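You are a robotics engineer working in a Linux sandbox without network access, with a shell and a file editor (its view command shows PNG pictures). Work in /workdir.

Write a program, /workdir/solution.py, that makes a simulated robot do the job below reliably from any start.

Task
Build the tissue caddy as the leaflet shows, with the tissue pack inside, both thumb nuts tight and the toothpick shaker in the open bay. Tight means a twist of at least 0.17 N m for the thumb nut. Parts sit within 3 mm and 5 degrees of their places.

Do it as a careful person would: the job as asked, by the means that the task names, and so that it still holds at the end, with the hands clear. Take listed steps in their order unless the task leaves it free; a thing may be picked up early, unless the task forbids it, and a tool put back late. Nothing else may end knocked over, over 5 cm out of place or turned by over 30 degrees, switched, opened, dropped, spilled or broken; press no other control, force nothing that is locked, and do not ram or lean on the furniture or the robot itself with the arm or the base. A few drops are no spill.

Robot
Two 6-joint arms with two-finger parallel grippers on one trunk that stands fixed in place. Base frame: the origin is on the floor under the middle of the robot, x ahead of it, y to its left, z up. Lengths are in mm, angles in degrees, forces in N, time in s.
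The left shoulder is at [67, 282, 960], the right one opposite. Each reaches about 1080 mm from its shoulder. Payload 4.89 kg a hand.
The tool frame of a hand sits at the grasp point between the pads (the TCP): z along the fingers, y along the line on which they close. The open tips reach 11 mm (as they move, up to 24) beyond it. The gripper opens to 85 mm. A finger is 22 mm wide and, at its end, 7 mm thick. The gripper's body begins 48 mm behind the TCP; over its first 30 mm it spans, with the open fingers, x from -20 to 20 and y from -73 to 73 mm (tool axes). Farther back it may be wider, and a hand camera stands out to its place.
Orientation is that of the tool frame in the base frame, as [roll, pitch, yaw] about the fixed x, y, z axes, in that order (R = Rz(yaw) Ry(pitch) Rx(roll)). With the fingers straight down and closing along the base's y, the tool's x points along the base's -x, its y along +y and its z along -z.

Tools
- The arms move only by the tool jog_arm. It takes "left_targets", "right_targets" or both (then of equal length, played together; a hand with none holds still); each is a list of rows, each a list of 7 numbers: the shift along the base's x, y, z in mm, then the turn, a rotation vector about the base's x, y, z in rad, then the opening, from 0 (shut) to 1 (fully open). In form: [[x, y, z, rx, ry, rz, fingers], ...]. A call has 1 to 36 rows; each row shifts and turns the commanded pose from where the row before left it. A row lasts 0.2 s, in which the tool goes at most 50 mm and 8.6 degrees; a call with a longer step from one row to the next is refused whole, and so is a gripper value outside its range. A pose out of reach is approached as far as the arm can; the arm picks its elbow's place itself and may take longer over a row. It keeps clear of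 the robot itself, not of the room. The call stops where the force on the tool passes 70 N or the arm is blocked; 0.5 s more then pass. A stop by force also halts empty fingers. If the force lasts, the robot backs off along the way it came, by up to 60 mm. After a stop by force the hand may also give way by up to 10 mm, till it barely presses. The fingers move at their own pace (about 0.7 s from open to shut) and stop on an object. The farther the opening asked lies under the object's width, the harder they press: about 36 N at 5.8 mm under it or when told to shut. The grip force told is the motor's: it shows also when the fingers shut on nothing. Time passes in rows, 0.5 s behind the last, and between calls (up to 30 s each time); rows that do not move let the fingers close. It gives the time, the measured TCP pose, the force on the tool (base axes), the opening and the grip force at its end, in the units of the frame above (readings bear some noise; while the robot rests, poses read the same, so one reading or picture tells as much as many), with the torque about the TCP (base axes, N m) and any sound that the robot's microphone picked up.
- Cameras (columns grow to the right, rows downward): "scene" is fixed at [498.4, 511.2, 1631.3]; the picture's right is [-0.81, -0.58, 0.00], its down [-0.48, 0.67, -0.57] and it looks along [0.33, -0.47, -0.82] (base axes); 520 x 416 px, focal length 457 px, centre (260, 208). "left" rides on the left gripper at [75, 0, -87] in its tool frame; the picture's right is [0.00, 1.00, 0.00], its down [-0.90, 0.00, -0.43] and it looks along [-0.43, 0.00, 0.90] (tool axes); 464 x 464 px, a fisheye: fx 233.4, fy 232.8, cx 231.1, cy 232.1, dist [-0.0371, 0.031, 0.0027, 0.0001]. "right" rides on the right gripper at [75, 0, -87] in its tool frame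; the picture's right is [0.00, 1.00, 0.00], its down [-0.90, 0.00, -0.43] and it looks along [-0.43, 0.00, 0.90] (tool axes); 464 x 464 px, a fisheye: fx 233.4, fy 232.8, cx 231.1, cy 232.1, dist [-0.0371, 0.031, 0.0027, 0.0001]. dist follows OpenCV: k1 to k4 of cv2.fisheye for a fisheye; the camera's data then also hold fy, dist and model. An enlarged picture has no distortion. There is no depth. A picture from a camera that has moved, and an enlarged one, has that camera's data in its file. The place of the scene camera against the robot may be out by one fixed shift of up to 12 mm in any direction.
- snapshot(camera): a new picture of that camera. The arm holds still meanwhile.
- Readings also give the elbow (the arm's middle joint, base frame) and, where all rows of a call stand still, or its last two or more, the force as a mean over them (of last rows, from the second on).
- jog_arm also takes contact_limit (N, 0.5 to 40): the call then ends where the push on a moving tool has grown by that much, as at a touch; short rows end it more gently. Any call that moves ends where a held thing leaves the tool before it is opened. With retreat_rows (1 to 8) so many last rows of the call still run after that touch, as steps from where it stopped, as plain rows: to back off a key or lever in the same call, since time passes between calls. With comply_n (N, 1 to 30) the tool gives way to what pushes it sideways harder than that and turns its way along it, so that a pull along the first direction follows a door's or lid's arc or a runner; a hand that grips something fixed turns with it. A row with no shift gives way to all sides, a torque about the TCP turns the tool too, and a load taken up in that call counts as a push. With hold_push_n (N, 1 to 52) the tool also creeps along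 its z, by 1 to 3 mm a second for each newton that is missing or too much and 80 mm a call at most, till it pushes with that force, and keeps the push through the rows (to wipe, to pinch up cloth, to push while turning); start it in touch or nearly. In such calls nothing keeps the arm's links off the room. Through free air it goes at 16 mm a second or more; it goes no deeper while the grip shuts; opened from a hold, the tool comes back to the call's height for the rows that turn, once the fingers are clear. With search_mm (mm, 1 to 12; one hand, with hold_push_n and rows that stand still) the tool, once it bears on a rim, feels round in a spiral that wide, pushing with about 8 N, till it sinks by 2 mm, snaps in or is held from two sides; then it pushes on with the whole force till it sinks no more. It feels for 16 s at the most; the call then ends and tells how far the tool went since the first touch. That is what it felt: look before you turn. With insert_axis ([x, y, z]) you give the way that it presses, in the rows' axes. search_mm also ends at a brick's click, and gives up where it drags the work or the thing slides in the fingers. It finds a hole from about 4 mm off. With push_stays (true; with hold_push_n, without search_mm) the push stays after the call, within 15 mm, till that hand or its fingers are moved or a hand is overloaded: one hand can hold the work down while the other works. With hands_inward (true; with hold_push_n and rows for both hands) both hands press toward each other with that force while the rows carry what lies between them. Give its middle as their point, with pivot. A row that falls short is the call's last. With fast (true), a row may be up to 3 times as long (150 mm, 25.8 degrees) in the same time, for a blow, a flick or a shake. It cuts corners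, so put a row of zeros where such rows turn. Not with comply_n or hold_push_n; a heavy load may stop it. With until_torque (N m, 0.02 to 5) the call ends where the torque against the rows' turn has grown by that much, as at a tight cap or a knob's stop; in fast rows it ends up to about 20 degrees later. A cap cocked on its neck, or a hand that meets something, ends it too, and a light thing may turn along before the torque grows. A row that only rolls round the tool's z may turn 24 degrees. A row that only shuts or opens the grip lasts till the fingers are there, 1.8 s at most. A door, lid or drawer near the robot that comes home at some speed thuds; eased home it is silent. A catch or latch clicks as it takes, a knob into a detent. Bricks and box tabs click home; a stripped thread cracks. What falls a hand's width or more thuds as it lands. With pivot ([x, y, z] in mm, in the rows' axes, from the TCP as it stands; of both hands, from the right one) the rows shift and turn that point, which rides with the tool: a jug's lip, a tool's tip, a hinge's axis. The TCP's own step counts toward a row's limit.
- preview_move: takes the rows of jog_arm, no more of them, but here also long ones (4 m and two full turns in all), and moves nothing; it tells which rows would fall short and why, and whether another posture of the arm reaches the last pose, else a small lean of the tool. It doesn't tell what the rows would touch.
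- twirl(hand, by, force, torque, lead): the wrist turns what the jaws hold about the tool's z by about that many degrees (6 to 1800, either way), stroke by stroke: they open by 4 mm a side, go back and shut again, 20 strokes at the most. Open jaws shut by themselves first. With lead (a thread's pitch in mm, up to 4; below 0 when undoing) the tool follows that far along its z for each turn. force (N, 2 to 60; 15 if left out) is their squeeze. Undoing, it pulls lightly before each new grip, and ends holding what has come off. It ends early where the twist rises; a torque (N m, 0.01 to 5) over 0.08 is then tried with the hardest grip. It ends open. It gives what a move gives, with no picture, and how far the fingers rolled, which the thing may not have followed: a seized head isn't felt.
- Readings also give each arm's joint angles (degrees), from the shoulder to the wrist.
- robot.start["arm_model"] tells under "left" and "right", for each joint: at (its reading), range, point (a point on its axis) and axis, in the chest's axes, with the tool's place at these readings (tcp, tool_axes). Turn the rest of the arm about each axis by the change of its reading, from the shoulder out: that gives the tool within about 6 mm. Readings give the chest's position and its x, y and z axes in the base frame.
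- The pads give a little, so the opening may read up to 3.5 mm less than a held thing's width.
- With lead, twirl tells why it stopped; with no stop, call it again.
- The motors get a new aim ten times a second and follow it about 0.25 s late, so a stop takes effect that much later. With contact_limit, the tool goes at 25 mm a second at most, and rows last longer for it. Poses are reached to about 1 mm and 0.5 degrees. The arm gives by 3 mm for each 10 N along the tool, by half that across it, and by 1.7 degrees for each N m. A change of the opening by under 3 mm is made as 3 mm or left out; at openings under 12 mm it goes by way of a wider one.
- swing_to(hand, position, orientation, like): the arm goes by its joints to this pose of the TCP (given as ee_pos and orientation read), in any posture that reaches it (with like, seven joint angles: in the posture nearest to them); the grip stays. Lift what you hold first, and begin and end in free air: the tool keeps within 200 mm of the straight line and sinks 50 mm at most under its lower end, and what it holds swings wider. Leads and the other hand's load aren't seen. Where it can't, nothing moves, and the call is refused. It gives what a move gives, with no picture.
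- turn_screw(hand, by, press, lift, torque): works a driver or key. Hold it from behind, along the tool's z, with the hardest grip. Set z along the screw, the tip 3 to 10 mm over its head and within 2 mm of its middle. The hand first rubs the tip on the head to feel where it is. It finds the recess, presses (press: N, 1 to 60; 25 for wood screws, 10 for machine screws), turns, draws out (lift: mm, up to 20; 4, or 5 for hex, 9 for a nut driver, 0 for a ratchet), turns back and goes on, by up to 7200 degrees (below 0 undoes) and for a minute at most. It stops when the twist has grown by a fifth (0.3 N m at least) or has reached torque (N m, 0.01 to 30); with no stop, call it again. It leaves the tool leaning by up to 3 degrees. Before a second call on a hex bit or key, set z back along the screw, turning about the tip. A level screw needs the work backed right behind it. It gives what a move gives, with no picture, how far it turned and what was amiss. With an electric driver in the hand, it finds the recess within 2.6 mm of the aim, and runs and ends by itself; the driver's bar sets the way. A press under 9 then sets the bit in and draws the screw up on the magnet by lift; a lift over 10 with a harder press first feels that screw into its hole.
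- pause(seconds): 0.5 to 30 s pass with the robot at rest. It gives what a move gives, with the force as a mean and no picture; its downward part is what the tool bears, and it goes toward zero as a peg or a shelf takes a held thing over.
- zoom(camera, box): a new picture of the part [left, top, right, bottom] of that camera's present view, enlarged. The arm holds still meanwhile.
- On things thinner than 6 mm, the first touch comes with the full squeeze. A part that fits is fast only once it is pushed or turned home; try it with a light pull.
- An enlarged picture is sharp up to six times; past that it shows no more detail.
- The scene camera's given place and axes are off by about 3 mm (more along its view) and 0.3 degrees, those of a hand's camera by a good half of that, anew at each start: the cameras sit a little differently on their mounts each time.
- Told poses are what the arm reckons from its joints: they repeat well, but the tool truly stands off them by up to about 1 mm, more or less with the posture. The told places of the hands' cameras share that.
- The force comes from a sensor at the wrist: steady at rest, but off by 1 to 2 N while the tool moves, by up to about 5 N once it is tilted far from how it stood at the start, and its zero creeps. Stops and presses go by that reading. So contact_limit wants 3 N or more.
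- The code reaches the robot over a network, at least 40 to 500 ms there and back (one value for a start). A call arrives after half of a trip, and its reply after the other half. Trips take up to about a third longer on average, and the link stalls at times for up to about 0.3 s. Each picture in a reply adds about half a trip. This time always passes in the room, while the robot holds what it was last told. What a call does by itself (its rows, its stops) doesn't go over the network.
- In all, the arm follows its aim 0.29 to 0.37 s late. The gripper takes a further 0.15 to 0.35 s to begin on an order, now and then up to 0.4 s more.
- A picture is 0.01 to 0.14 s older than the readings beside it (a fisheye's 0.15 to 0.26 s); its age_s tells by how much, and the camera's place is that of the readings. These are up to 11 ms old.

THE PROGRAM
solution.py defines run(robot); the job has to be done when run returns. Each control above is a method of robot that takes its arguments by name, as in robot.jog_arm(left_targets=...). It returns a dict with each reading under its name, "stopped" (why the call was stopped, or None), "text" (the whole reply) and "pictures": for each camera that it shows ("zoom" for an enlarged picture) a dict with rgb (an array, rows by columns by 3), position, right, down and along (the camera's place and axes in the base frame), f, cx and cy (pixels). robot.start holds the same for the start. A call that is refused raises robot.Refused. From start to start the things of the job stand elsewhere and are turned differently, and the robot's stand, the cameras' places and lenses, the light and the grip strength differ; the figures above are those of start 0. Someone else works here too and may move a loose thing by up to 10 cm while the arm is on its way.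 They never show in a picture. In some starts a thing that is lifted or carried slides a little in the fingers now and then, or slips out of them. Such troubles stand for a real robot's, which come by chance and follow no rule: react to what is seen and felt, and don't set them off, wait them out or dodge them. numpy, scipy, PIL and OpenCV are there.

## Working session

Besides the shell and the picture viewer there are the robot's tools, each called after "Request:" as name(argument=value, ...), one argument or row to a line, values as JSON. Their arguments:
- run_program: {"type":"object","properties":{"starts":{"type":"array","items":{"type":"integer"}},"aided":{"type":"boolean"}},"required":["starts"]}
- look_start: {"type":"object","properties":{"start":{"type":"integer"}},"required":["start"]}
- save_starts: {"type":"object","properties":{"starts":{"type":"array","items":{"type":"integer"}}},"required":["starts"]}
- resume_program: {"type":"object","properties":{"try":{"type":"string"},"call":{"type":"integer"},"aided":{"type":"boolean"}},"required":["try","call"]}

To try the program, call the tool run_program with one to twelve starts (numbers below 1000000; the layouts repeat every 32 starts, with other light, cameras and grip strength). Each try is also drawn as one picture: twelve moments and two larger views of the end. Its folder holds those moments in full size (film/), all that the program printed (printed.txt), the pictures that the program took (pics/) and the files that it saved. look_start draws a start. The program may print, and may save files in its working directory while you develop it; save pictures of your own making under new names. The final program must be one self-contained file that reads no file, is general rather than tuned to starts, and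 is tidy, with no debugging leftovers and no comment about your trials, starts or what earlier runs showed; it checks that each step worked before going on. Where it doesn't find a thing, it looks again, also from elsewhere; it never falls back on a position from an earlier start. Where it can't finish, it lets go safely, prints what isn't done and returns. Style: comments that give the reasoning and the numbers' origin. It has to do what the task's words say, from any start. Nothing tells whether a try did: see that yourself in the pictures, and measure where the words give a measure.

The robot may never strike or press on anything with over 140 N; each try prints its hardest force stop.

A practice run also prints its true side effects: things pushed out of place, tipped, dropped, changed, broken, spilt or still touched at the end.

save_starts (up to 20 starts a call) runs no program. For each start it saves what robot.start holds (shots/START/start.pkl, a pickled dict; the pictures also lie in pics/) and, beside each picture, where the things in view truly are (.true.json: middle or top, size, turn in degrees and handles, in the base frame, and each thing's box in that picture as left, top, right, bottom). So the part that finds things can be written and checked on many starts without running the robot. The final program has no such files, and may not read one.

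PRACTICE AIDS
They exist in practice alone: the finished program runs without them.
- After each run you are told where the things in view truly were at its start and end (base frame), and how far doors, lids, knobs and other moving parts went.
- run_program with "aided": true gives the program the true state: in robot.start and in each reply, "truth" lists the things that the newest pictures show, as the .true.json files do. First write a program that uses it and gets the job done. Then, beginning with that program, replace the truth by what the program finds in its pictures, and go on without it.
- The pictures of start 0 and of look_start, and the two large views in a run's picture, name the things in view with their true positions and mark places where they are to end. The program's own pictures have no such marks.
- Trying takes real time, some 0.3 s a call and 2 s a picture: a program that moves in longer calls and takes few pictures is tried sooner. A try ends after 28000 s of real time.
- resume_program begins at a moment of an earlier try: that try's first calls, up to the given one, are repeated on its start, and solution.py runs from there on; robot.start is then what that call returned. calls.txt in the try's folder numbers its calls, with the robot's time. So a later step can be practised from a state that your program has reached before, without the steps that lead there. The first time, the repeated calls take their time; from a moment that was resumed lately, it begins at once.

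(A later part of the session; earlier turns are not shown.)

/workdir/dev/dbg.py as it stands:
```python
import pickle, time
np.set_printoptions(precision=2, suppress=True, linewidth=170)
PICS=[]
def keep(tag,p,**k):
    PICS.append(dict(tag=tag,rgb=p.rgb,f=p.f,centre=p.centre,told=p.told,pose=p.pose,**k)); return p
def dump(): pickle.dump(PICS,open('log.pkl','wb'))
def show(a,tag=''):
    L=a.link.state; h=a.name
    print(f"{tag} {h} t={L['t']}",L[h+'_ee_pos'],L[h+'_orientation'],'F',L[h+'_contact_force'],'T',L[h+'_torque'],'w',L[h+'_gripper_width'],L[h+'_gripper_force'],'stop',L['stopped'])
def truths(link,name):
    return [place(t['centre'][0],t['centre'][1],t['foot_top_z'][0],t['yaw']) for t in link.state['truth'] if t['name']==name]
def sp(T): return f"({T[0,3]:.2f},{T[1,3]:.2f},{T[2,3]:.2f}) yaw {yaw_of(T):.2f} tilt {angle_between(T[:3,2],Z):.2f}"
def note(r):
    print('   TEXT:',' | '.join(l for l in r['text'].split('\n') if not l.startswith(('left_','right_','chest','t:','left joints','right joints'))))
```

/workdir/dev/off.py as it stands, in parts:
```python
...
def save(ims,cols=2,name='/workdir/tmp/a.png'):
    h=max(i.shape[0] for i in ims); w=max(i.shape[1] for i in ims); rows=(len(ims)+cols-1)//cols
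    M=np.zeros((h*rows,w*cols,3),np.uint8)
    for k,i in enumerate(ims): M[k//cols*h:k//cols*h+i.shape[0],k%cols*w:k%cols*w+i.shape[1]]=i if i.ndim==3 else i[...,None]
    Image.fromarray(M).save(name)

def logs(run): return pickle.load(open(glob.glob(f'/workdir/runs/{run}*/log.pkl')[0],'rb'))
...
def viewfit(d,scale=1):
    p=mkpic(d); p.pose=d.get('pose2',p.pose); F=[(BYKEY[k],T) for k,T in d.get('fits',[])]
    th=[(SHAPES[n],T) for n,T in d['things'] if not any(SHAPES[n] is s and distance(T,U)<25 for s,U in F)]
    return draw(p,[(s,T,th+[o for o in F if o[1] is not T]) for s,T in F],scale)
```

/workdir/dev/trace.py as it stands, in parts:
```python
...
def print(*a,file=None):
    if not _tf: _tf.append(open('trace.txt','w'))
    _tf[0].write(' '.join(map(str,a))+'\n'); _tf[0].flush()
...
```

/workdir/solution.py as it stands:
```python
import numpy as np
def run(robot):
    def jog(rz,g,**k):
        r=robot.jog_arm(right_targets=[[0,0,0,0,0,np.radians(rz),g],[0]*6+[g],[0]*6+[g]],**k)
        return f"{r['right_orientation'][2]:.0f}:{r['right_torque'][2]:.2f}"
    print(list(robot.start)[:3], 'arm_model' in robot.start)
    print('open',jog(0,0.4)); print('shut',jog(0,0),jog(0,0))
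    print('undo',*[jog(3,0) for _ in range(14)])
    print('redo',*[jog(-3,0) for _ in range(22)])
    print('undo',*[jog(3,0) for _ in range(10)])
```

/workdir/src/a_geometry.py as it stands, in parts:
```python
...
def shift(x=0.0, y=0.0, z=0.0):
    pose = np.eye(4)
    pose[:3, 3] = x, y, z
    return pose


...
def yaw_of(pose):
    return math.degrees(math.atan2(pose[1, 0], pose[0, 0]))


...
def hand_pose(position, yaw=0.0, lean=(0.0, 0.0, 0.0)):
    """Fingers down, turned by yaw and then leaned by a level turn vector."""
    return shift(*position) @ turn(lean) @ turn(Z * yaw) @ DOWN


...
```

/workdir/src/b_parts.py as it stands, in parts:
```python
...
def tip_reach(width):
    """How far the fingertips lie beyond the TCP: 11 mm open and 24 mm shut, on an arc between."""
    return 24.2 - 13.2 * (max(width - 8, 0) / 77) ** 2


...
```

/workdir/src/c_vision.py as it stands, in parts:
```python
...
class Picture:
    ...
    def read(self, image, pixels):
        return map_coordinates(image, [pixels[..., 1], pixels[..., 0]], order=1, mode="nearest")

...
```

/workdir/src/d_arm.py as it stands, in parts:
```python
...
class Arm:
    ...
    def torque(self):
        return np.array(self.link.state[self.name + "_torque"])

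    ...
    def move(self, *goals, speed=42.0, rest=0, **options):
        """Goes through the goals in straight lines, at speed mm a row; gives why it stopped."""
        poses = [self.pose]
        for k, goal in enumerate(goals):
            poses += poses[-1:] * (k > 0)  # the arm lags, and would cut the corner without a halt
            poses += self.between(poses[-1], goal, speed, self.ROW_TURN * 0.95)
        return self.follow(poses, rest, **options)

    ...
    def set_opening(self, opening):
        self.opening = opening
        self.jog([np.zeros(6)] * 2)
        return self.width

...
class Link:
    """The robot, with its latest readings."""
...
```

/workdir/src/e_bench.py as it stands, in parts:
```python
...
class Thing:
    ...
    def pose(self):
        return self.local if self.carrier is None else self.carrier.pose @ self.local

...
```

```bash
cd /workdir && cat src/f_handling.py src/g_build.py src/z_run.py
```

```text
# --------------------------------------------------------------------------------------------
# Picking things up, setting them down and sliding the frame
# --------------------------------------------------------------------------------------------

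LEANS = (0, -10, 10, -20, 20, -30, 30, -38, 38)


def grasp_pose(point, yaw, lean, width):
    """The tool's pose on a thing, leaned about the closing line with the pads no lower for it."""
    tips = hand_pose(np.add(point, Z * 11 * abs(math.sin(math.radians(lean)))), yaw)
    return tips @ turn(Y * lean) @ shift(z=-tip_reach(width))


def over_table(shape, pose):
    return carry(pose, shape.corners)[:, 2].min() - TABLE


def footprint(points):
    """Points round the outline of a thing's shadow on the table, 12 mm apart at the most."""
    ring = cv2.approxPolyDP(cv2.convexHull(np.float32(points[:, :2])), 1.0, True)[:, 0]
    return np.concatenate([np.linspace(a, b, math.ceil(np.linalg.norm(b - a) / 12), endpoint=False)
                           for a, b in zip(ring, np.roll(ring, 1, 0))])


def cheapest_ways(tolls, home):
    """The cost from one cell of a grid to each other, and a function that gives the cells on the way."""
    cells, links = np.arange(tolls.size).reshape(tolls.shape), []
    for step in np.ndindex(3, 3, 3):
        here = cells[1:-1, 1:-1, 1:-1].ravel()
        there = np.roll(cells, np.subtract(step, 1), (0, 1, 2))[1:-1, 1:-1, 1:-1].ravel()
        free = np.isfinite(tolls.flat[there]) & (here != there)
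        links.append((tolls.flat[there[free]] * math.dist(step, (1, 1, 1)), here[free], there[free]))
    prices, heres, theres = map(np.concatenate, zip(*links))
    costs, before = dijkstra(csr_matrix((prices, (heres, theres)), (tolls.size,) * 2), indices=home,
                             return_predecessors=True)

    def way_to(cell):
        return [cell] if cell == home else way_to(before[cell]) + [cell]

    return costs.reshape(tolls.shape), way_to


class Handler(Bench):

    def room_for_hand(self, thing, pose, opening):
        """The hand's gap to everything but the thing, with the table counted as far enough at 2 mm."""
        hand = gripper(opening)
        if over_table(hand, pose) < 1.5 or over_table(hand, pose @ shift(z=-15)) < 10:
            return -1.0
        return clearance(hand, pose, self.solids(thing))

    def choose_grasp(self, thing, goals, leans=LEANS, released=None):
        """The best (arm, grasp, goal) that works where the thing is and at one of its goals, or None.

        A goal is a list of the poses that the thing passes through."""
        options = []
        for arm in self.arms:
            for point, yaw in thing.grips:
                for lean in leans:
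                    grasp = grasp_pose(point, yaw, lean, thing.width)
                    here = thing.pose @ grasp
                    if not (arm.reaches(here, 12) and arm.reaches(shift(z=70) @ here)):
                        continue
                    for goal in goals:
                        poses = [pose @ grasp for pose in goal]
                        if all(arm.reaches(shift(z=70) @ pose) for pose in poses):
                            rolls = [arm.posture(pose)[1] for pose in [here] + poses]
                            if np.abs(np.diff(rolls[1:])).max(initial=0) < 90:
                                cost = abs(lean) + np.abs(rolls).max() / 15 - arm.side * here[1, 3] / 25
                                options.append((cost, arm, grasp, goal))
        best, least = None, np.inf
        for cost, arm, grasp, goal in sorted(options, key=lambda option: option[0]):
            if cost >= least:
                break
            room = self.room_for_hand(thing, thing.pose @ grasp, thing.opening)
            if thing is self.frame:  # the hand must clear the other posts, too
                room = min(room, 4 + clearance(gripper(thing.opening), grasp, [(FRAME, np.eye(4))]))
            for pose in goal[:-1:2] if room > 1 else ():
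                room = min(room, self.room_for_hand(thing, pose @ grasp, thing.width))
            if room > 1 and released:
                room = min(room, self.room_for_hand(thing, goal[-1] @ grasp, released))
            cost += 3 * max(0, 10 - room)
            if room > 1 and cost < least:
                best, least = (arm, grasp, goal), cost
        return best

    def holds(self, arm, thing):
        # The pads give, so the opening may read up to 3.5 mm under the thing's width.
        return max(thing.width - 4.5, thing.squeeze + 0.5, 1.5) < arm.width < thing.width + 2.5

    def grip(self, thing, choose):
        """Closes a hand on a thing where choose() says; gives (arm, goal), or None without a grasp."""
        for _ in range(6):
            choice = choose()
            if not choice:
                return None
            arm, grasp, goal = choice
            self.park(self.other(arm))
            before, arm.opening = thing.pose, thing.opening
            self.travel(arm, before @ grasp @ shift(z=-100))
            if not self.look_at(thing, arm):
                self.find_again(thing, arm)
                continue
            if len(thing.yaws) == 1:  # a round thing has no turn of its own
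                thing.put_at(shift(*(thing.pose - before)[:3, 3]) @ before)
            if distance(before, thing.pose) > 10 or angle_between(before[:3, 0], thing.pose[:3, 0]) > 6:
                continue
            pose = thing.pose @ grasp
            arm.expect(arm.move(pose @ shift(z=-45), rest=1))
            if not arm.move(pose, speed=5, contact_limit=5):
                arm.set_opening(thing.squeeze)
                if self.holds(arm, thing):
                    thing.put_at(thing.pose, arm)
                    return arm, goal
            arm.set_opening(thing.opening)
            arm.move(arm.pose @ shift(z=-100))
        raise Trouble(f"the {thing.name} can't be gripped")

    def release(self, arm, thing, opening, carrier=None):
        thing.put_at(thing.pose, carrier)
        arm.set_opening(opening)
        arm.expect(arm.move(shift(z=30) @ arm.pose, speed=15))

    def lower(self, arm, depth, limit=4):
        """Goes straight down till something is touched; gives how far the tool went."""
        height, count = arm.pose[2, 3], math.ceil(depth / 4)
        arm.jog([np.r_[0, 0, -depth / count, 0, 0, 0]] * count, contact_limit=limit)
        return height - arm.pose[2, 3]

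    def free_spots(self, thing, keep_clear=()):
        """Places on the table where a thing has room around it and both hands can't miss it."""
        others = np.concatenate([carry(pose, shape.skin)[:, :2] for shape, pose in self.solids(thing) + list(keep_clear)])
        radius, spots = np.linalg.norm(thing.shape.corners[:, :2], axis=1).max(), []
        for spot in table_grid((self.edge + radius + 25, 860), (-480, 481), TABLE, 20).reshape(-1, 3):
            room = np.linalg.norm(others - spot[:2], axis=1).min() - radius
            inside = any(shape.gap(pose, spot + Z * 14) < 0 for shape, pose in self.solids(thing) + list(keep_clear))
            if room > 25 and not inside and max(arm.posture(hand_pose(spot + Z * 100))[0] for arm in self.arms) > 40:
                spots.append((np.linalg.norm(spot[:2] - thing.pose[:2, 3]) + 8 * max(0, 60 - room), spot))
        return [spot for _, spot in sorted(spots, key=lambda pair: pair[0])]

    def set_aside(self, thing, keep_clear=()):
        """Moves a thing to a free, handy place on the table."""
        def choose():
            for spot in self.free_spots(thing, keep_clear)[:60:3]:
                goals = [[shift(*spot) @ turn(Z * yaw) @ shift(*-thing.pose[:3, 3]) @ thing.pose] for yaw in (0, -30, 30)]
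                choice = self.choose_grasp(thing, goals, released=thing.opening)
                if choice:
                    return choice
            return None

        held = self.grip(thing, choose)
        if not held:
            raise Trouble(f"there is no way to move the {thing.name}")
        arm, (goal,) = held
        self.travel(arm, shift(z=12) @ goal @ inv(thing.local))
        self.lower(arm, 14)
        self.release(arm, thing, thing.opening)
        thing.put_at(shift(z=TABLE - thing.pose[2, 3]) @ thing.pose)

    def awkwardness(self, places):
        """How far a hand must lean to work on a frame at these (x, y, yaw); inf beyond 20 degrees.

        The arm on the rack's side must reach the panels' seats, and the other one the rest."""
        first, worst = self.nearer_arm(self.rack), 0
        seats = [(first, seat, True) for seats in PANEL_SEATS.values() for seat in seats]
        seats += [(self.other(first), seat, True) for seat in (PACK_SEAT, SHAKER_SEAT)]
        seats += [(self.other(first), shift(*at), False) for at in STUDS]
        turns = np.exp(1j * np.radians(places[..., 2]))
        for arm, seat, may_lean in seats:
            out = places[..., 0] + 1j * places[..., 1] + turns * complex(*seat[:2, 3]) - complex(*arm.base[:2])
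            lack = np.abs(out) + 14 - arm.upright_reach(TABLE + 170)  # a hand hovers that high
            gain = arm.hand * np.abs((out / np.abs(out) / turns / complex(*seat[:2, 0])).real) * may_lean
            worst = np.maximum(worst, np.degrees(lack / (gain + 1e-6)))
        return np.where(worst <= 20, worst, np.inf)

    def plan_slide(self):
        """The easiest way for the frame to a place where it can be worked on.

        Gives its poses on the way and the loose things that stand in that way."""
        start, loose = self.frame.pose, [self.pack, self.shaker, *self.nuts]
        steps = np.stack(np.meshgrid(np.arange(-40, 6), np.arange(-22, 23), np.arange(-12, 13), indexing="ij"), -1)
        places = steps * (10, 10, 8) + (*start[:2, 3], yaw_of(start))
        home = np.flatnonzero(~steps.any(-1))[0]
        middles, turns = places[..., 0] + 1j * places[..., 1], np.exp(1j * np.radians(places[..., 2]))
        overhang = self.edge + 119 * np.abs(turns.real) + 54 * np.abs(turns.imag) - middles.real
        tolls, cramped, gaps = np.where(overhang > 20, np.inf, 1.0), 0, {}
        for thing in self.things():
            if thing is not self.frame and thing.local is not None:
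                gap = np.full(middles.shape, np.inf)
                for point in footprint(thing.points()):
                    local = (complex(*point) - middles) / turns
                    gap = np.minimum(gap, np.hypot(np.maximum(np.abs(local.real) - 119, 0),
                                                   np.maximum(np.abs(local.imag) - 54, 0)))
                # 14 mm covers the errors of the survey and the frame's give in the jaws.
                gaps[thing] = gap - min(14, max(gap.flat[home] - 1, 0.1))
                tolls += np.where(gaps[thing] < 0, 2.5 if thing in loose else np.inf, np.maximum(0, 2 - gap / 15))
                cramped += np.where(gaps[thing] < 0, 3, np.maximum(0, 40 - gap) / 8)
        costs, way_to = cheapest_ways(tolls, home)
        costs += cramped + np.abs(steps[..., 2]) / 2 + 12 * np.sqrt(self.awkwardness(places))
        costs += np.where(overhang > -5, np.inf, np.maximum(0, overhang + 20) / 4)
        if np.isinf(costs.min()):
            raise Trouble("there is no way to bring the frame within reach")
        way = way_to(costs.argmin())
        poses = [place(x, y, TABLE, yaw) for x, y, yaw in places.reshape(-1, 3)[way]]
        return poses, [thing for thing in loose if gaps[thing].flat[way].min() < 0]

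    def bring_frame(self):
        """Slides the frame by a post to where the hands reach all its seats from above.

        Lifted by a post it would swing down in the pads, so it stays on the table."""
        def choose():
            poses, blocking = self.plan_slide()
            for count in range(len(poses), 3 * (len(poses) > 3), -3):  # a part of the way is a gain, too
                choice = not blocking and self.choose_grasp(self.frame, [poses[:count]], released=self.frame.opening)
                if choice:
                    return choice
            return None

        def lean(pose):
            return self.awkwardness(np.r_[pose[:2, 3], yaw_of(pose)])

        enough = 0
        for _ in range(10):
            if lean(self.frame.pose) <= enough:
                return
            poses, blocking = self.plan_slide()
            enough = lean(poses[-1]) + 3
            if blocking:
                self.set_aside(blocking[0], [(FRAME, pose) for pose in poses])
            elif len(poses) < 2:
                return
            elif held := self.grip(self.frame, choose):
                arm, way = held
                arm.glide([pose @ inv(self.frame.local) for pose in way[1:]])
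                self.release(arm, self.frame, self.frame.opening)
                self.travel(arm, arm.drawn_in(view_pose(self.frame.pose[:3, 3], 180 - arm.side * 30, 70, 290)))
                if not self.look_at(self.frame, arm):
                    self.find_again(self.frame, arm)
        raise Trouble("the frame can't be brought within reach")


# --------------------------------------------------------------------------------------------
# The leaflet's steps
# --------------------------------------------------------------------------------------------

def either_way(seat):
    return [seat, seat @ turn(Z * 180)]


def any_way(seat):
    return [seat @ turn(Z * yaw) for yaw in range(0, 360, 30)]


class Builder(Handler):

    def pick(self, thing, seats, released, leans=LEANS):
        """Lifts a thing in a grasp that suits one of the seats; gives the arm and that seat."""
        for _ in range(3):
            held = self.grip(thing, lambda: self.choose_grasp(
                thing, [[self.frame.pose @ seat] for seat in seats], leans, released))
            if held:
                arm, (goal,) = held
                arm.expect(arm.move(shift(z=24) @ arm.pose, speed=8))
                return arm, inv(self.frame.pose) @ goal
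            self.set_aside(thing)
        raise Trouble(f"no grasp of the {thing.name} suits its place")

    def watch(self, arm, thing):
        """Brings the other hand's camera to where it sees a held thing and the frame from the side."""
        watcher, target, options = self.other(arm), thing.pose[:3, 3], []
        points = carry(thing.pose, thing.shape.skin)
        for azimuth in watcher.side * np.arange(60, 161, 12.5):  # on its own side, away from the other arm
            for elevation in (32, 45):
                pose = view_pose(target - Z * 15, azimuth, elevation, 340)
                if watcher.reaches(pose) and clearance(gripper(85), pose, [arm.solid()] + self.solids(), 50) > 40:
                    eye = carry(pose, CAMERA_ON_HAND[:3, 3])
                    hidden = np.any([shape.entries(at, eye, points - eye).min(0) < 1
                                     for shape, at in [arm.solid()] + self.solids(thing)], axis=0).mean()
                    askew = abs(abs(wrap(2 * (azimuth - yaw_of(thing.pose)))) / 2 - 65)
                    options.append((100 * hidden + askew + elevation / 3 + distance(watcher.pose, pose) / 30, pose))
        if not options:
            raise Trouble(f"the {thing.name} can't be watched")
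        watcher.opening = 85
        self.travel(watcher, min(options, key=lambda option: option[0])[1], rest=2)

    def measure(self, arm, thing, loose):
        """Fits a held thing and the frame under it to a picture from each hand.

        Seen together in one picture, their relative pose is free of the arms' own errors."""
        self.watch(arm, thing)
        seen = np.r_[thing.points(), self.frame.points()]
        near = seen[np.linalg.norm(seen[:, :2] - thing.pose[:2, 3], axis=1) < 125]
        own, side = self.photograph(arm, near), self.photograph(self.other(arm), seen)
        frame = Fit(FRAME, self.frame.resting(), (10, 10, 0.7, 0.1, 0.1, 5))
        held = Fit(thing.shape, thing.pose, loose, arm.pose @ shift(z=14))
        fit_outlines([frame, held], [own, side], self.solids(thing, self.frame), (16, 8, 4, 2),
                     shaky=[side], shake=(1.5, 1.5, 1.5, 0.1, 0.1, 0.1))
        if min(frame.share, held.share) < 0.4:
            raise Trouble(f"the {thing.name} can't be made out over the frame")
        self.frame.put_at(frame.pose)
        thing.put_at(held.pose, arm)

    def line_up(self, arm, thing, seat, height, loose, limits):
        """Holds a thing exactly so high over its seat."""
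        def goal():
            return self.frame.pose @ shift(z=height) @ seat @ inv(thing.local)

        self.travel(arm, goal(), rest=2)
        self.measure(arm, thing, loose)
        arm.expect(arm.move(goal(), rest=2))
        arm.settle(goal(), limits, thing.local[:3, 3])

    def fit_panel(self, panel, seat):
        # Beside the pack there is no room for a finger: a long panel slides the last 10 mm alone.
        short_of = 10.0 if panel.kind == "long" else 0.0
        arm, seat = self.pick(panel, either_way(shift(z=short_of) @ seat), 14)
        height = STUD_TIP + 8 - seat[2, 3]
        yaw_limit = math.degrees(0.18 / (PANEL_LENGTHS[panel.kind] / 2))
        for attempt in range(4):
            # The pads fix a panel's plane, but it may have slid or swung within that plane.
            self.line_up(arm, panel, seat, height, (10, 1, 10, 0.3, 10, 0.15), (0.45, 0.18, 1, 0.22, 0.3, min(yaw_limit, 0.28)))
            if self.lower(arm, height + (0 if short_of else 2)) > height - 2:
                self.release(arm, panel, 14, self.frame)
                panel.put_at(self.frame.pose @ shift(z=-short_of) @ seat, self.frame)
                return
        raise Trouble(f"the {panel.name} doesn't enter its grooves")

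    def fit_pack(self):
        arm, seat = self.pick(self.pack, either_way(PACK_SEAT), 66)
        height = STUD_TIP + 8 - FLOOR
        self.line_up(arm, self.pack, seat, height, (10, 2, 10, 2, 10, 2), (1, 1, 2, 1, 1, 1))
        self.lower(arm, height + 2)
        self.release(arm, self.pack, 66, self.frame)

    def fit_lid(self):
        arm, seat = self.pick(self.lid, either_way(LID_SEAT), 46)
        height = STUD_TIP + 8 - RIM
        self.line_up(arm, self.lid, seat, height, (10, 1, 4, 3, 6, 0.5), (0.4, 0.4, 1, 0.4, 0.4, 0.25))
        self.lower(arm, height + 2)
        self.release(arm, self.lid, 46, self.frame)

    def fit_nut(self, nut, stud):
        arm, seat = self.pick(nut, any_way(shift(*stud, RIM + LID_THICKNESS)), 33, leans=(0,))
        self.line_up(arm, nut, seat, 9 + 10, (5, 1, 4, 1, 5, 0.01), (0.35, 0.35, 1, 0.4, 0.4, 5))
        self.lower(arm, 19)
        for _ in range(4):
            reply = self.link.call("twirl", hand=arm.name, by=1500, lead=1.0, torque=0.25)
            show(arm, 'twirl')
            if reply["stopped"]:
                break
        self.release(arm, nut, 33, self.frame)

    def fit_shaker(self):
        arm, seat = self.pick(self.shaker, any_way(SHAKER_SEAT), 48)
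        height = STUD_TIP + 14 - FLOOR
        self.line_up(arm, self.shaker, seat, height, (5, 1, 8, 1, 8, 0.01), (0.5, 0.5, 1, 0.4, 0.4, 5))
        self.lower(arm, height + 2)
        self.release(arm, self.shaker, 48, self.frame)

    def fit_panels(self, kind):
        for panel, seat in zip([panel for panel in self.panels if panel.kind == kind], PANEL_SEATS[kind]):
            self.fit_panel(panel, seat)

    def build(self):
        self.survey()
        self.read_rack()
        self.bring_frame()
        for arm in self.arms[::-1]:
            self.calibrate(arm)
        self.fit_panels("cross")
        self.fit_pack()
        self.fit_panels("long")
        self.fit_panels("short")
        self.fit_lid()
        for nut, stud in zip(self.nuts, STUDS):
            self.fit_nut(nut, stud)
        self.fit_shaker()
        for arm in self.arms:
            self.park(arm)


def run(robot):
    Builder(robot).build()
```

```bash
cd /workdir && cat dev/trace.py dev/off.py dev/lab.py dev/surv.py dev/plan.py dev/pics.py; ls; ls runs; ls tmp | head -50
```

```text
import pickle, time, traceback
np.set_printoptions(precision=2, suppress=True, linewidth=190)
_tf=[]
def print(*a,file=None):
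    if not _tf: _tf.append(open('trace.txt','w'))
    _tf[0].write(' '.join(map(str,a))+'\n'); _tf[0].flush()
PICS=[]; LINK=[None]; TRUTH={}
def sp(T): return "None" if T is None else f"({T[0,3]:.2f},{T[1,3]:.2f},{T[2,3]:.2f}) yaw {yaw_of(T):.2f} tilt {angle_between(T[:3,2],Z):.2f}"
def tnow(): return f"[{LINK[0].n} {LINK[0].state['t']:.0f}s]"
def dump(): pickle.dump(PICS,open('log.pkl','wb'))
def show(a,tag=''):
    L=a.link.state; h=a.name
    print(f"  {tnow()} {tag} {h}",L[h+'_ee_pos'],L[h+'_orientation'],'F',L[h+'_contact_force'],'T',L[h+'_torque'],'w',L[h+'_gripper_width'],L[h+'_gripper_force'])
def note(r): return ' | '.join(l for l in r['text'].split('\n') if l.strip() and not l.startswith(('left_','right_','chest','t:','left joints','right joints')))
_call=Link.call
def call(self,name,**k):
    LINK[0]=self; self.n=getattr(self,'n',0)+1
    r=_call(self,name,**k)
    if name!='zoom':
        t=note(r)
        if r.get('stopped') or name!='jog_arm' or 'sound' in t.lower() or 'short' in t.lower(): print('   ',tnow(),name,'>>',t.replace('the force on the tool changed by as much as was asked; the commanded pose now lies on the row\'s line, as far along as the tool got','TOUCH')[:330])
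    return r
Link.call=call
_ph=Arm.photograph
def ph(self,*a,**k):
    p=_ph(self,*a,**k); p.id=len(PICS)
    PICS.append(dict(rgb=p.rgb,f=p.f,centre=p.centre,told=p.told,pose=p.pose,white=self.white,hand=self.pose,w=self.width,arm=self.name,call=self.link.n,truth=self.link.state.get('truth'),
        things=[(t.name,t.pose) for t in JOB[0].things() if t.local is not None] if JOB[0] else []))
    return p
Arm.photograph=ph
JOB=[None]; QUIET=[0]
_fit=fit_outlines
def fit_outlines(fits,pictures,*a,**k):
    G=[f.pose for f in fits]; r=_fit(fits,pictures,*a,**k)
    if not QUIET[0]:
        for f,g in zip(fits,G): print(f"      fit {f.shape.colour}{f.shape.size:.0f} p{[p.id for p in pictures]} {f.share:.2f} n{f.count} d",steps_of(inv(f.axes)@f.pose@inv(f.local)),steps_of(r) if k.get('shaky') and f is fits[0] else '')
        for p in pictures: PICS[p.id]['fits']=[(f.shape.colour+f'{f.shape.size:.0f}',f.pose) for f in fits]; PICS[p.id]['pose2']=p.pose
    return r
_loc=locate
def locate(shape,rests,yaws,pictures,*a,**k):
    QUIET[0]=1; F=_loc(shape,rests,yaws,pictures,*a,**k); QUIET[0]=0
    print(f"      locate {shape.colour}{shape.size:.0f} p{[p.id for p in pictures]}",[f"{f.pose[0,3]:.0f},{f.pose[1,3]:.0f},{f.pose[2,3]:.0f},{yaw_of(f.pose):.0f} s{f.score:.2f} {f.share:.2f}" for f in F[:3]]); return F
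def wrapm(cls,name,post=None):
    if not hasattr(cls,name): return
    f=getattr(cls,name)
    def g(self,*a,**k):
        d=' '.join(getattr(x,'name','') or (f'{x:.1f}' if isinstance(x,(int,float)) else '') for x in a)
        if LINK[0] and not post: print(tnow(),name,d)
        r=f(self,*a,**k)
        if post: post(self,a,r,d)
        return r
    setattr(cls,name,g)
for n in 'survey read_rack calibrate find_again grip set_aside bring_frame fit_panel fit_pack fit_lid fit_nut fit_shaker'.split(): wrapm(Builder,n)
wrapm(Handler,'lower',lambda s,a,r,d:show(a[0],f'lower {d} -> {r:.1f}'))
wrapm(Arm,'set_opening',lambda s,a,r,d:show(s,f'opening {d}'))
wrapm(Arm,'settle',lambda s,a,r,d:print('  ',tnow(),'settled',steps_of(shift(*-a[2])@inv(a[0])@s.pose@shift(*a[2]))))
wrapm(Builder,'measure',lambda s,a,r,d:print('   in hand',steps_of(a[1].local@DOWN if a[1].local[0,0]<0 else a[1].local@turn(X*180)),'frame',sp(s.frame.pose)))
wrapm(Arm,'glide',lambda s,a,r,d:show(s,'glide'))
wrapm(Handler,'calibrate',lambda s,a,r,d:print('   mount',steps_of(a[0].mount),sp(s.frame.pose)))
wrapm(Handler,'choose_grasp',lambda s,a,r,d:r and print('   grasp',d,r[0].name,(a[0].pose@r[1])[:3,3],yaw_and_lean(a[0].pose@r[1]),'goal',sp(r[2][-1])))
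_init=Bench.__init__
def init(self,robot): _init(self,robot); JOB[0]=self; LINK[0]=self.link; self.link.n=0
Bench.__init__=init
_run=run
def run(robot):
    t0=time.process_time()
    try: _run(robot)
    except Exception: print(traceback.format_exc()[-500:])
    print('END',tnow(),len(PICS),'pictures, cpu',round(time.process_time()-t0)); dump()
import glob,pickle,time,sys
for f in sorted(glob.glob('/workdir/src/[a-y]_*.py')): exec(compile(open(f).read(),f,'exec'))
exec(open('/workdir/dev/dbg.py').read())
from PIL import Image
def mkpic(d,white=None,blockers=None):
    T=d['told']
    if white is None: white=d.get('white')
    p=Picture(dict(rgb=d['rgb'],f=d['f'],cx=d['centre'][0]+.5,cy=d['centre'][1]+.5,position=T[:3,3],right=T[:3,0],down=T[:3,1],along=T[:3,2]),white,inv(T)@d['pose'],[(gripper(d['w'],False),d['hand'])] if blockers is None else blockers)
    return p
def draw(p,items,scale=2,gam=.7):
    im=cv2.resize((255*(p.rgb/255.)**gam).astype(np.uint8),None,fx=scale,fy=scale,interpolation=cv2.INTER_CUBIC)
    def pt(q,c): cv2.circle(im,tuple(int(round(v*8)) for v in (q+.5)*scale-.5),8,c,-1,cv2.LINE_AA,3)
    for it in items:
        shape,pose=it[:2]; others=it[2] if len(it)>2 else ()
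        for q in p.outline(shape,pose,others,3)[1]: pt(q,(255,0,0))
        for q in p.match_edges(shape,pose,others,2)[1]: pt(q,(0,255,0))
    return im
def wire(p,im,shape,pose,scale=2,c=(255,255,0)):
    for pc in shape.pieces:
        W=carry(pose,pc.edge_samples(3)[:,0]); W=W[(W-p.eye)@p.pose[:3,2]>10]
        for q in p.pixels(W):
            if abs(q).max()<3000: cv2.circle(im,tuple(int(v) for v in (q+.5)*scale),1,c,-1)
def save(ims,cols=2,name='/workdir/tmp/a.png'):
    h=max(i.shape[0] for i in ims); w=max(i.shape[1] for i in ims); rows=(len(ims)+cols-1)//cols
    M=np.zeros((h*rows,w*cols,3),np.uint8)
    for k,i in enumerate(ims): M[k//cols*h:k//cols*h+i.shape[0],k%cols*w:k%cols*w+i.shape[1]]=i if i.ndim==3 else i[...,None]
    Image.fromarray(M).save(name)

def logs(run): return pickle.load(open(glob.glob(f'/workdir/runs/{run}*/log.pkl')[0],'rb'))
SHAPES={'frame':FRAME,'rack':RACK,'lid':LID,'tissue pack':PACK,'shaker':SHAKER,'thumb nut':NUT,'leaflet':LEAFLET,"lid's stand":LID_STAND,**{k+' panel':v for k,v in PANELS.items()}}
def view(d,scale=1,skip=()):
    p=mkpic(d); th=[(SHAPES[n],T) for n,T in d['things'] if n not in skip]
    return draw(p,[(s,T,[o for o in th if o[1] is not T]) for s,T in th if hasattr(s,'edges')],scale)

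BYKEY={s.colour+f'{s.size:.0f}':s for s in [*SHAPES.values(),STUD,FULL_RACK] if hasattr(s,'edges')}
def viewfit(d,scale=1):
    p=mkpic(d); p.pose=d.get('pose2',p.pose); F=[(BYKEY[k],T) for k,T in d.get('fits',[])]
    th=[(SHAPES[n],T) for n,T in d['things'] if not any(SHAPES[n] is s and distance(T,U)<25 for s,U in F)]
    return draw(p,[(s,T,th+[o for o in F if o[1] is not T]) for s,T in F],scale)
def tr_things(truth):
    out=[]
    for t in truth:
        n=t['name']; T=place(t['centre'][0],t['centre'][1],t['foot_top_z'][0],t['yaw'])
        sh={'caddy frame':FRAME,'slotted lid':LID,'tissue pack':PACK,'thumb nut':NUT,'toothpick shaker':SHAKER,'panel stand':RACK}.get(n)
        if n.endswith(' panel'): sh=PANELS[n.split()[0]]
        if n=='panel stand': T=T@place(0,0,0,90)
        if sh: out.append((n,sh,T))
    return out
def label(p,things):
    yy,xx=np.mgrid[:464:2,:464:2]; px=np.stack([xx,yy],-1).reshape(-1,2); R=p.rays(px)
    E=[];N=[]
    for n,sh,T in things:
        for pc in sh.pieces:
            E.append(pc.entry(carry(inv(T),p.eye),R@T[:3,:3])); N.append(pc.colour or ('black' if sh is RACK else 'other'))
    for sh,T in p.blockers: E.append(sh.entry(T,p.eye,R)); N.append('other')
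    E=np.array(E); lab=np.array(N+['table'])[np.where(np.isinf(E.min(0)),len(N),E.argmin(0))]
    W=p.on_level(px,740); lab[(lab=='table')&((W[:,0]<660)|(W[:,0]>960)|(abs(W[:,1])>480))]='other'
    return lab.reshape(232,232)
def white_of(p):
    g=np.stack(np.meshgrid(np.arange(680,960,8),np.arange(-450,450,8),[740.]),-1).reshape(-1,3); q=p.pixels(g); q=q[p.holds(q)&~p.hidden(g)].astype(int)
    return np.median(log_colour(p.rgb[q[:,1],q[:,0]]),0)
exec(open('/workdir/dev/off.py').read()); exec(open('/workdir/dev/lab.py').read())
def surveys():
    seen={}
    for f in sorted(glob.glob('/workdir/runs/*/log.pkl')):
        r=f.split('/')[-2]
        if int(r[:3])<14: continue
        seen[r.split('_')[1]]=f
    for s,f in seen.items():
        L=pickle.load(open(f,'rb'))[:2]
        if len(L)<2 or L[0]['hand'][2,3]<1090: continue
        yield s,[mkpic(d,white_of(mkpic(d,np.zeros(3)))) for d in L]
exec(open('/workdir/dev/off.py').read()); exec(open('/workdir/dev/lab.py').read())
import json
class Fake:
    def __init__(s,n): s.start=pickle.load(open(f'/workdir/shots/{n}/start.pkl','rb'))
def bench(n,cls=None):
    b=(cls or Handler)(Fake(n)); T={}
    for f in glob.glob(f'/workdir/shots/{n}/pics/*.true.json'):
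        for t in json.load(open(f))['things']: T[t['name'],tuple(t['centre'])]=t
    th=tr_things(T.values()); nuts=list(b.nuts)
    for name,sh,P in th:
        if name.endswith(' panel'): p=new_panel(name.split()[0]); p.put_at(P); b.panels.append(p)
        elif sh is NUT: nuts.pop().put_at(P)
        elif sh is not RACK: next(t for t in b.things() if t.shape is sh).put_at(P)
    c=sorted([p.pose for p in b.panels],key=lambda P:P[1,3])[3]; b.rack.put_at(shift(z=-8)@c); b.rack.shape=RACK
    b.stand.put_at(b.lid.pose@shift(z=-12))
    b.edge=640 if n in (4,8,1) else 592
    return b
import json,glob,numpy as np,cv2
from PIL import Image
def load(f):
    d=json.load(open(f.replace('.png','.json')))
    for k in('position','right','down','along'): d[k]=np.array(d[k],float)
    d['rgb']=np.array(Image.open(f).convert('RGB')); d['file']=f
    return d
def proj(p,P):
    d=P-p['position']; x,y,z=d@p['right'],d@p['down'],d@p['along']
    return np.stack([p['cx']+p['f']*x/z,p['cy']+p['f']*y/z],-1)
def rect(p,o,yaw,z,ur,vr,s=12,off=-0.5):
    a=np.radians(yaw); u=np.arange(ur[0]*s,ur[1]*s)/s; v=np.arange(vr[1]*s,vr[0]*s,-1)/s
    U,V=np.meshgrid(u,v)
    P=np.stack([o[0]+U*np.cos(a)-V*np.sin(a),o[1]+U*np.sin(a)+V*np.cos(a),U*0+z],-1)
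    q=(proj(p,P)+off).astype(np.float32)
    return cv2.remap(p['rgb'],q[...,0],q[...,1],cv2.INTER_CUBIC)
dev
mk.sh
mont.py
pics
runs
shots
solution.py
src
start0
tmp
002_start0
004_start0
005_start8
006_start12
007_start12
008_start12
009_start12
010_start12
011_start12
012_start12
013_start12
014_start15
014_start2
014_start3
014_start4
014_start8
014_start9
015_start0
015_start2
015_start8
016_start13
017_start13
018_start13
a.png
b.png
t.py
```

View /workdir/start0/pics/000_scene.png

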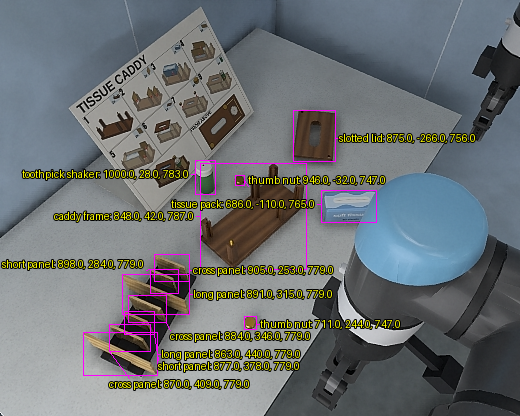

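```bash
cd /workdir && ls runs/017_start13 runs/018_start13 && tail -60 runs/017_start13/trace.txt | cut -c1-330 && cat runs/018_start13/trace.txt | cut -c1-220 | head -90; diff <(cat src/[a-y]_*.py) solution.py | head -60
```

```text
runs/017_start13:
calls.txt
film
film.png
log.pkl
pics
printed.txt
solution.py
trace.txt

runs/018_start13:
calls.txt
film
film.png
printed.txt
solution.py
[221 441s] fit_lid 
[221 441s] grip lid 
   grasp lid   46.0 right [ 916.85 -350.82  771.24] (-73.57740070525031, array([-0.01, -0.01,  0.  ])) goal (770.64,-28.64,817.59) yaw -152.28 tilt 0.03
      fit walnut194 p[48] 0.93 n221 d [-0.34 -0.09 -0.08  0.03  0.02 -0.16] 
  [227 459s] opening 0.0 right [916.3, -350.7, 771.3] [-179.9, 0.1, 106.5] F [1.1, -0.1, 0.8] T [0.04, 0.16, 0.04] w 36.0 29.1
      fit walnut274 p[49, 50] 0.62 n91 d [-2.86 -0.85 -0.25  0.02 -0.02 -0.43] [-0.55 -0.06 -1.41  0.02 -0.03 -0.01]
      fit walnut194 p[49, 50] 0.83 n346 d [-0.59  0.78  0.27 -0.31  0.08 -0.19] 
   in hand [-0.75 33.   19.42 -0.4   0.21  0.05] frame (741.23,-43.41,739.75) yaw -152.71 tilt 0.03
   [233 472s] settled [-0.36  0.18 -0.12  0.31 -0.27  0.04]
    [234 474s] jog_arm >> stopped in row 7 (right hand): TOUCH
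  [234 474s] lower right 27.0 -> 25.3 right [782.3, -58.9, 837.4] [-179.7, 0.3, -152.7] F [-1.0, -0.5, 0.4] T [0.11, -0.19, 0.06] w 36.0 29.1
  [235 476s] opening 46.0 right [782.3, -58.8, 837.4] [-179.2, 0.5, -152.7] F [0.2, 0.1, 0.8] T [-0.02, 0.02, 0.02] w 46.1 0.0
[236 477s] fit_nut thumb nut 
[236 477s] grip thumb nut 
   grasp thumb nut   33.0 right [ 667.74 -286.98  767.21] (-5.5204868665046645, array([-0., -0.,  0.])) goal (816.17,40.25,825.80) yaw 27.29 tilt 0.03
      fit brass36 p[51] 0.61 n17 d [-0.33  0.22  0.08  0.    0.   23.  ] 
  [242 491s] opening 0.0 right [667.8, -286.6, 767.4] [180.0, 0.1, 174.6] F [0.8, -0.4, 0.5] T [0.06, 0.1, 0.04] w 22.8 29.9
      fit walnut274 p[52, 53] 0.73 n90 d [ 0.61  0.62 -0.01  0.   -0.03  0.57] [ 0.24 -0.87 -0.51  0.05 -0.   -0.01]
      fit brass36 p[52, 53] 0.57 n20 d [-1.43  1.17  0.37  0.01  2.09  0.  ] 
   in hand [-0.52  0.96 27.66  0.01  2.19  0.12] frame (741.84,-42.79,739.99) yaw -152.14 tilt 0.03
   [248 503s] settled [ 0.31 -0.13 -0.16 -0.    0.11 -0.02]
    [249 505s] jog_arm >> stopped in row 5 (right hand): TOUCH
  [249 505s] lower right 19.0 -> 13.6 right [814.8, 40.3, 859.2] [-179.9, 2.1, -151.9] F [-0.1, -0.5, 1.9] T [0.06, -0.09, 0.07] w 22.8 30.3
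    [250 569s] twirl >> fingers rolled: 1060.0 | strokes: 7
  [250 569s] twirl right [815.9, 40.9, 854.9] [178.2, -1.4, 48.6] F [0.2, -0.2, 1.3] T [0.03, 0.02, 0.03] w 34.9 0.0
    [251 632s] twirl >> fingers rolled: 900.0 | strokes: 6
  [251 632s] twirl right [815.9, 41.9, 851.5] [177.8, -0.9, 49.0] F [0.0, 0.1, 0.4] T [-0.01, -0.01, 0.03] w 34.3 0.1
    [252 668s] twirl >> fingers rolled: 200.0 | strokes: 4 | stopped: the twist at the wrist rose to the torque asked for
  [252 668s] twirl right [817.0, 42.2, 850.6] [-179.1, 2.2, -171.0] F [-0.5, 0.2, 0.0] T [-0.02, -0.09, 0.03] w 33.7 0.0
  [253 669s] opening 33.0 right [817.0, 42.2, 850.7] [-179.1, 2.2, -171.0] F [-0.3, 0.1, 0.2] T [-0.02, -0.05, 0.03] w 33.7 0.1
[254 670s] fit_nut thumb nut 
[254 670s] grip thumb nut 
   grasp thumb nut   33.0 right [ 923.3  -152.15  766.82] (8.806456225787162, array([-0.,  0.,  0.])) goal (720.71,-99.19,825.97) yaw -2.14 tilt 0.03
      fit brass36 p[54] 0.57 n16 d [-0.65 -0.97  0.2   0.    0.   31.56] 
  [260 683s] opening 0.0 right [923.1, -153.8, 768.2] [-179.9, -0.1, -171.2] F [0.1, 0.3, 0.6] T [-0.09, -0.01, 0.04] w 22.4 30.1
      fit walnut274 p[55, 56] 0.88 n184 d [-0.22  1.34  0.01 -0.    0.06 -0.15] [-0.76 -0.2  -0.81 -0.01 -0.03  0.01]
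      fit brass36 p[55, 56] 0.68 n25 d [-0.6   0.08 -0.3  -0.06  3.3  -0.  ] 
   in hand [ 0.5   0.88 27.65  0.26  3.2  14.99] frame (741.62,-41.45,740.01) yaw -152.29 tilt 0.06
   [269 700s] settled [-0.06  0.04 -0.03 -0.26 -0.36 -0.19]
    [270 702s] jog_arm >> stopped in row 5 (right hand): TOUCH
  [270 702s] lower right 19.0 -> 12.6 right [719.9, -99.3, 860.1] [179.9, 3.5, -167.1] F [-1.0, -0.7, 1.2] T [0.08, -0.08, 0.04] w 22.8 29.3
    [271 766s] twirl >> fingers rolled: 1050.0 | strokes: 7
  [271 766s] twirl right [719.6, -98.7, 856.9] [177.4, -2.9, 44.1] F [-0.5, -0.2, 0.6] T [0.02, -0.07, 0.03] w 34.3 0.0
    [272 829s] twirl >> fingers rolled: 900.0 | strokes: 6
  [272 829s] twirl right [719.2, -98.3, 854.5] [176.7, -2.7, 44.2] F [-0.6, 0.3, 0.6] T [-0.05, -0.1, 0.02] w 34.3 0.1
    [273 865s] twirl >> fingers rolled: 231.0 | strokes: 4 | stopped: the twist at the wrist rose to the torque asked for
  [273 865s] twirl right [719.7, -98.4, 854.1] [-178.3, 3.9, -157.0] F [-0.5, -0.1, -0.4] T [0.01, -0.1, 0.02] w 34.3 0.0
  [274 866s] opening 33.0 right [719.7, -98.4, 854.1] [-178.3, 3.9, -157.0] F [-0.6, -0.1, -0.3] T [0.01, -0.11, 0.02] w 34.3 0.1
[275 867s] fit_shaker 
[275 867s] grip shaker 
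   grasp shaker   48.0 left [974.75  49.28 836.64] (-38.38155064526064, array([-18.62, -23.52,   0.  ])) goal (675.24,-76.32,756.09) yaw 27.71 tilt 0.06
      fit green103 p[57] 0.61 n39 d [-0.21 -0.65  0.68 -0.   -0.01 -0.52] 
  [281 880s] opening 36.0 left [974.1, 48.0, 837.3] [-179.7, 30.1, 141.7] F [0.4, 0.1, 1.3] T [0.01, 0.19, -0.03] w 40.0 17.2
      fit walnut274 p[58, 59] 0.83 n205 d [ 1.3  -2.31  0.45 -0.03  0.   -0.61] [-1.17 -2.35 -0.96  0.1  -0.03 -0.01]
      fit green103 p[58, 59] 0.80 n104 d [-0.28 -0.39  2.34 -0.2  -0.84  0.  ] 
   in hand [ 37.63   1.09  91.97  -8.11  28.46 -29.39] frame (742.92,-43.76,740.45) yaw -152.90 tilt 0.03
   [287 893s] settled [ 0.03  0.25 -0.53 -0.19  0.26 -0.1 ]
  [288 899s] lower left 95.0 -> 94.9 left [664.5, -77.1, 853.7] [-179.6, 29.2, 177.3] F [0.4, -0.1, 2.0] T [-0.03, -0.02, 0.0] w 40.0 17.7
  [289 900s] opening 48.0 left [664.0, -77.3, 852.5] [-179.6, 29.2, 177.3] F [0.6, -0.1, 0.2] T [-0.01, 0.11, 0.0] w 48.8 0.1
END [292 909s] 60 pictures, cpu 21
1,5d0
< """Builds the tissue caddy that the leaflet shows."""
< import functools
< import math
< 
< import cv2
7,1323c2,10
< from scipy.ndimage import gaussian_filter, gaussian_filter1d, map_coordinates
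< from scipy.optimize import least_squares
< from scipy.sparse import csr_matrix
< from scipy.sparse.csgraph import dijkstra
< from scipy.spatial import ConvexHull
< from scipy.spatial.transform import Rotation
< 
< # --------------------------------------------------------------------------------------------
< # Poses are 4 x 4 matrices; lengths are in mm and angles in degrees.
< # --------------------------------------------------------------------------------------------
< 
< X, Y, Z = np.eye(3)
< inv = np.linalg.inv
< 
< 
< class Trouble(Exception):
<     """A step didn't work; the text says which."""
< 
< 
< def unit(v):
<     return v / np.maximum(np.linalg.norm(v, axis=-1, keepdims=True), 1e-12)
< 
< 
< def dots(a, b):
<     return (a * b).sum(-1)
< 
< 
< def wrap(angle):
<     return (angle + 180) % 360 - 180
< 
< 
< def shift(x=0.0, y=0.0, z=0.0):
<     pose = np.eye(4)
<     pose[:3, 3] = x, y, z
<     return pose
< 
< 
< def turn(vector):
<     """The turn about a vector, by its length."""
<     pose = np.eye(4)
<     pose[:3, :3] = cv2.Rodrigues(np.radians(np.asarray(vector, float)))[0]
<     return pose
< 
< 
< def place(x, y, z, yaw=0.0):
<     return shift(x, y, z) @ turn(Z * yaw)
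< 
< 
< def nudge(step):
<     """The pose of six numbers: a shift and a turn vector."""
<     return shift(*step[:3]) @ turn(step[3:])
< 
< cat: runs/018_start13/trace.txt: No such file or directory
```

```bash
cd /workdir && cat solution.py; cat runs/018_start13/printed.txt | cut -c1-200; cat runs/017_start13/printed.txt | cut -c1-600; tail -30 runs/018_start13/calls.txt | cut -c1-250
```

```text
import numpy as np
def run(robot):
    def jog(rz,g,**k):
        r=robot.jog_arm(right_targets=[[0,0,0,0,0,np.radians(rz),g],[0]*6+[g],[0]*6+[g]],**k)
        return f"{r['right_orientation'][2]:.0f}:{r['right_torque'][2]:.2f}"
    print(list(robot.start)[:3], 'arm_model' in robot.start)
    print('open',jog(0,0.4)); print('shut',jog(0,0),jog(0,0))
    print('undo',*[jog(3,0) for _ in range(14)])
    print('redo',*[jog(-3,0) for _ in range(22)])
    print('undo',*[jog(3,0) for _ in range(10)])
['stopped', 'text', 't'] True
open -171:0.03
shut -171:0.06 -171:0.05
undo -168:-0.08 -166:-0.07 -163:-0.07 -160:-0.15 -157:-0.11 -153:-0.12 -150:-0.02 -147:-0.03 -144:-0.01 -141:-0.02 -138:0.00 -135:-0.01 -132:-0.01 -129:-0.01
redo -132:0.06 -135:0.07 -138:0.07 -141:0.07 -144:0.09 -147:0.11 -150:0.12 -153:0.18 -156:0.19 -159:0.20 -162:0.17 -165:0.16 -168:0.21 -170:0.17 -174:0.22 -177:0.16 -180:0.18 177:0.17 174:0.15 171:0.1
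undo 168:-0.11 171:-0.09 174:-0.05 177:-0.04 180:-0.05 -177:-0.02 -174:-0.01 -171:-0.01 -168:0.00 -165:0.00
272 695.4 s jog_arm
273 696.8 s jog_arm
274 698.1 s jog_arm
275 699.5 s jog_arm
276 700.8 s jog_arm
277 702.1 s jog_arm
278 703.5 s jog_arm
279 704.9 s jog_arm
280 706.2 s jog_arm
281 707.5 s jog_arm
282 708.9 s jog_arm
283 710.2 s jog_arm
284 711.6 s jog_arm
285 712.9 s jog_arm
286 714.3 s jog_arm
287 715.6 s jog_arm
288 717.0 s jog_arm
289 718.3 s jog_arm
290 719.7 s jog_arm
291 721.0 s jog_arm
292 722.4 s jog_arm
293 723.7 s jog_arm
294 725.1 s jog_arm
295 726.4 s jog_arm
296 727.8 s jog_arm
297 729.1 s jog_arm
298 730.5 s jog_arm
299 731.8 s jog_arm
300 733.2 s jog_arm
301 734.5 s jog_arm
```

```bash
cd /workdir && cat > dev/t1.py <<'EOF'
def run(robot):
    np.set_printoptions(precision=2,suppress=True,linewidth=200)
    L=Link(robot); a=Arm(L,'right')
    def tr(full=False):
        r=robot.snapshot(camera='right'); T=r['truth']
        n=min([t for t in T if t['name']=='thumb nut'],key=lambda t:np.linalg.norm(np.array(t['centre'])-a.pose[:3,3])); f=[t for t in T if t['name']=='caddy frame']
        if full: print(n)
        return n,(f[0] if f else None)
    n,f=tr(True); c=np.array(n['centre'])
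    a.opening=36
    goal=hand_pose((c[0],c[1],826+3+tip_reach(23)),60)
    a.move(shift(z=6)@a.pose); a.move(shift(z=6)@goal,rest=1); a.move(goal,rest=2); print(a.pose[:3,3],goal[:3,3],a.torque)
    z0=a.torque[2]
    a.set_opening(0); print(a.width,L.state['right_gripper_force'],a.force,a.torque)
    def step(d,k=1,**o):
        s=a.jog([np.r_[0,0,0,0,0,np.radians(d)]]*k,**o); t=a.torque[2]-z0
        n,f=tr()
        print(f"{yaw_of(a.pose):.1f} T{t:.2f} nut {n['yaw']} z{n['centre'][2]} fr {f and f['yaw']}",(s or '')[:60])
    step(5,6); step(5,2)
    for _ in range(8): step(-4,2)
    step(-4,10,until_torque=0.15)
    step(5,6)
EOF
cat src/[a-d]_*.py dev/t1.py > solution.py
```

```text
(no output)
```

Request:
resume_program(
  try="017_start13",
  call=252,
  aided=true,
)

```text
start 13: the program ran to its end; ended at 695 s after 29 calls; force stops 0; side effects: tc nut1 is still touched; picture: runs/019_start13/film.png
truly, at the start (base frame, mm): caddy frame middle [794.0, -21.0, 787.0], turned 169.0 degrees; cross panel middle [869.0, 139.0, 779.0], turned 31.0 degrees; cross panel middle [820.0, 222.0, 779.0], turned 31.0 degrees; cross panel middle [787.0, 277.0, 779.0], turned 31.0 degrees; long panel middle [771.0, 304.0, 779.0], turned 31.0 degrees; long panel middle [836.0, 194.0, 779.0], turned 31.0 degrees; short panel middle [853.0, 167.0, 779.0], turned 31.0 degrees; short panel middle [804.0, 249.0, 779.0], turned 31.0 degrees; tissue pack middle [775.0, -208.0, 765.0], turned 88.0 degrees; slotted lid middle [948.0, -342.0, 756.0], turned -74.0 degrees; toothpick shaker middle [984.0, 41.0, 783.0], turned -151.0 degrees; thumb nut middle [924.0, -154.0, 747.0], turned 160.0 degrees; thumb nut middle [669.0, -287.0, 747.0],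 turned 169.0 degrees; panel stand middle [820.0, 222.0, 753.0], turned -59.0 degrees
truly, at the end (base frame, mm): caddy frame middle [743.0, -42.0, 787.0], turned -152.0 degrees; cross panel middle [649.0, -90.0, 787.0], turned -62.0 degrees; long panel middle [751.0, 8.0, 787.0], turned 28.0 degrees; long panel middle [788.0, -63.0, 787.0], turned 28.0 degrees; short panel middle [658.0, -41.0, 787.0], turned 28.0 degrees; short panel middle [695.0, -112.0, 787.0], turned 28.0 degrees; tissue pack middle [769.0, -28.0, 781.0], turned 27.0 degrees; slotted lid middle [769.0, -28.0, 822.0], turned 27.0 degrees; toothpick shaker middle [984.0, 41.0, 783.0], turned -151.0 degrees; thumb nut middle [924.0, -154.0, 747.0], turned 160.0 degrees; thumb nut middle [817.0, 42.0, 833.0], turned -161.0 degrees; panel stand middle [820.0, 222.0, 753.0], turned -59.0 degrees; leaflet middle [1142.0, -50.0, 873.0], turned -88.0 degrees; lid rest middle [948.0, -343.0, 746.0], turned -74.0 degrees
{'name': 'thumb nut', 'centre': [817.0, 42.0, 833.0], 'size': [23.0, 23.0, 15.0], 'yaw': 177.0, 'tilt': 0, 'foot_top_z': [826.0, 841.0]}
[817.1  41.6 852.6] [817.   42.  852.7] [ 0.   -0.04  0.04]
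22.8 29.8 [ 1.  -0.7 -0.3] [-0.06  0.    0.15]
-90.2 T-0.08 nut -162.0 z833.0 fr -152.0 
-80.1 T-0.06 nut -152.0 z833.0 fr -152.0 
-87.5 T0.06 nut -160.0 z833.0 fr -152.0 
-95.5 T0.14 nut -168.0 z833.0 fr -152.0 
-103.5 T0.17 nut -173.0 z833.0 fr -152.0 
-111.6 T0.18 nut -177.0 z833.0 fr -152.0 
-119.8 T0.06 nut -179.0 z834.0 fr -152.0 
-127.2 T0.27 nut 179.0 z834.0 fr -152.0 
-135.2 T0.20 nut 178.0 z834.0 fr -152.0 
-143.4 T0.11 nut 178.0 z833.0 fr -152.0 
-164.8 T-0.18 nut 178.0 z833.0 fr -152.0 stopped in row 6 (right hand): the torque grew by the amount
-134.7 T-0.04 nut -161.0 z833.0 fr -152.0
```

```bash
cd /workdir && cat > tmp/t.py <<'EOF'
exec(open('/workdir/dev/off.py').read())
L=logs('017')
save([viewfit(L[k]) for k in (51,52,53,54,55,56)],3)
EOF
python3 tmp/t.py
```

```text
(no output)
```

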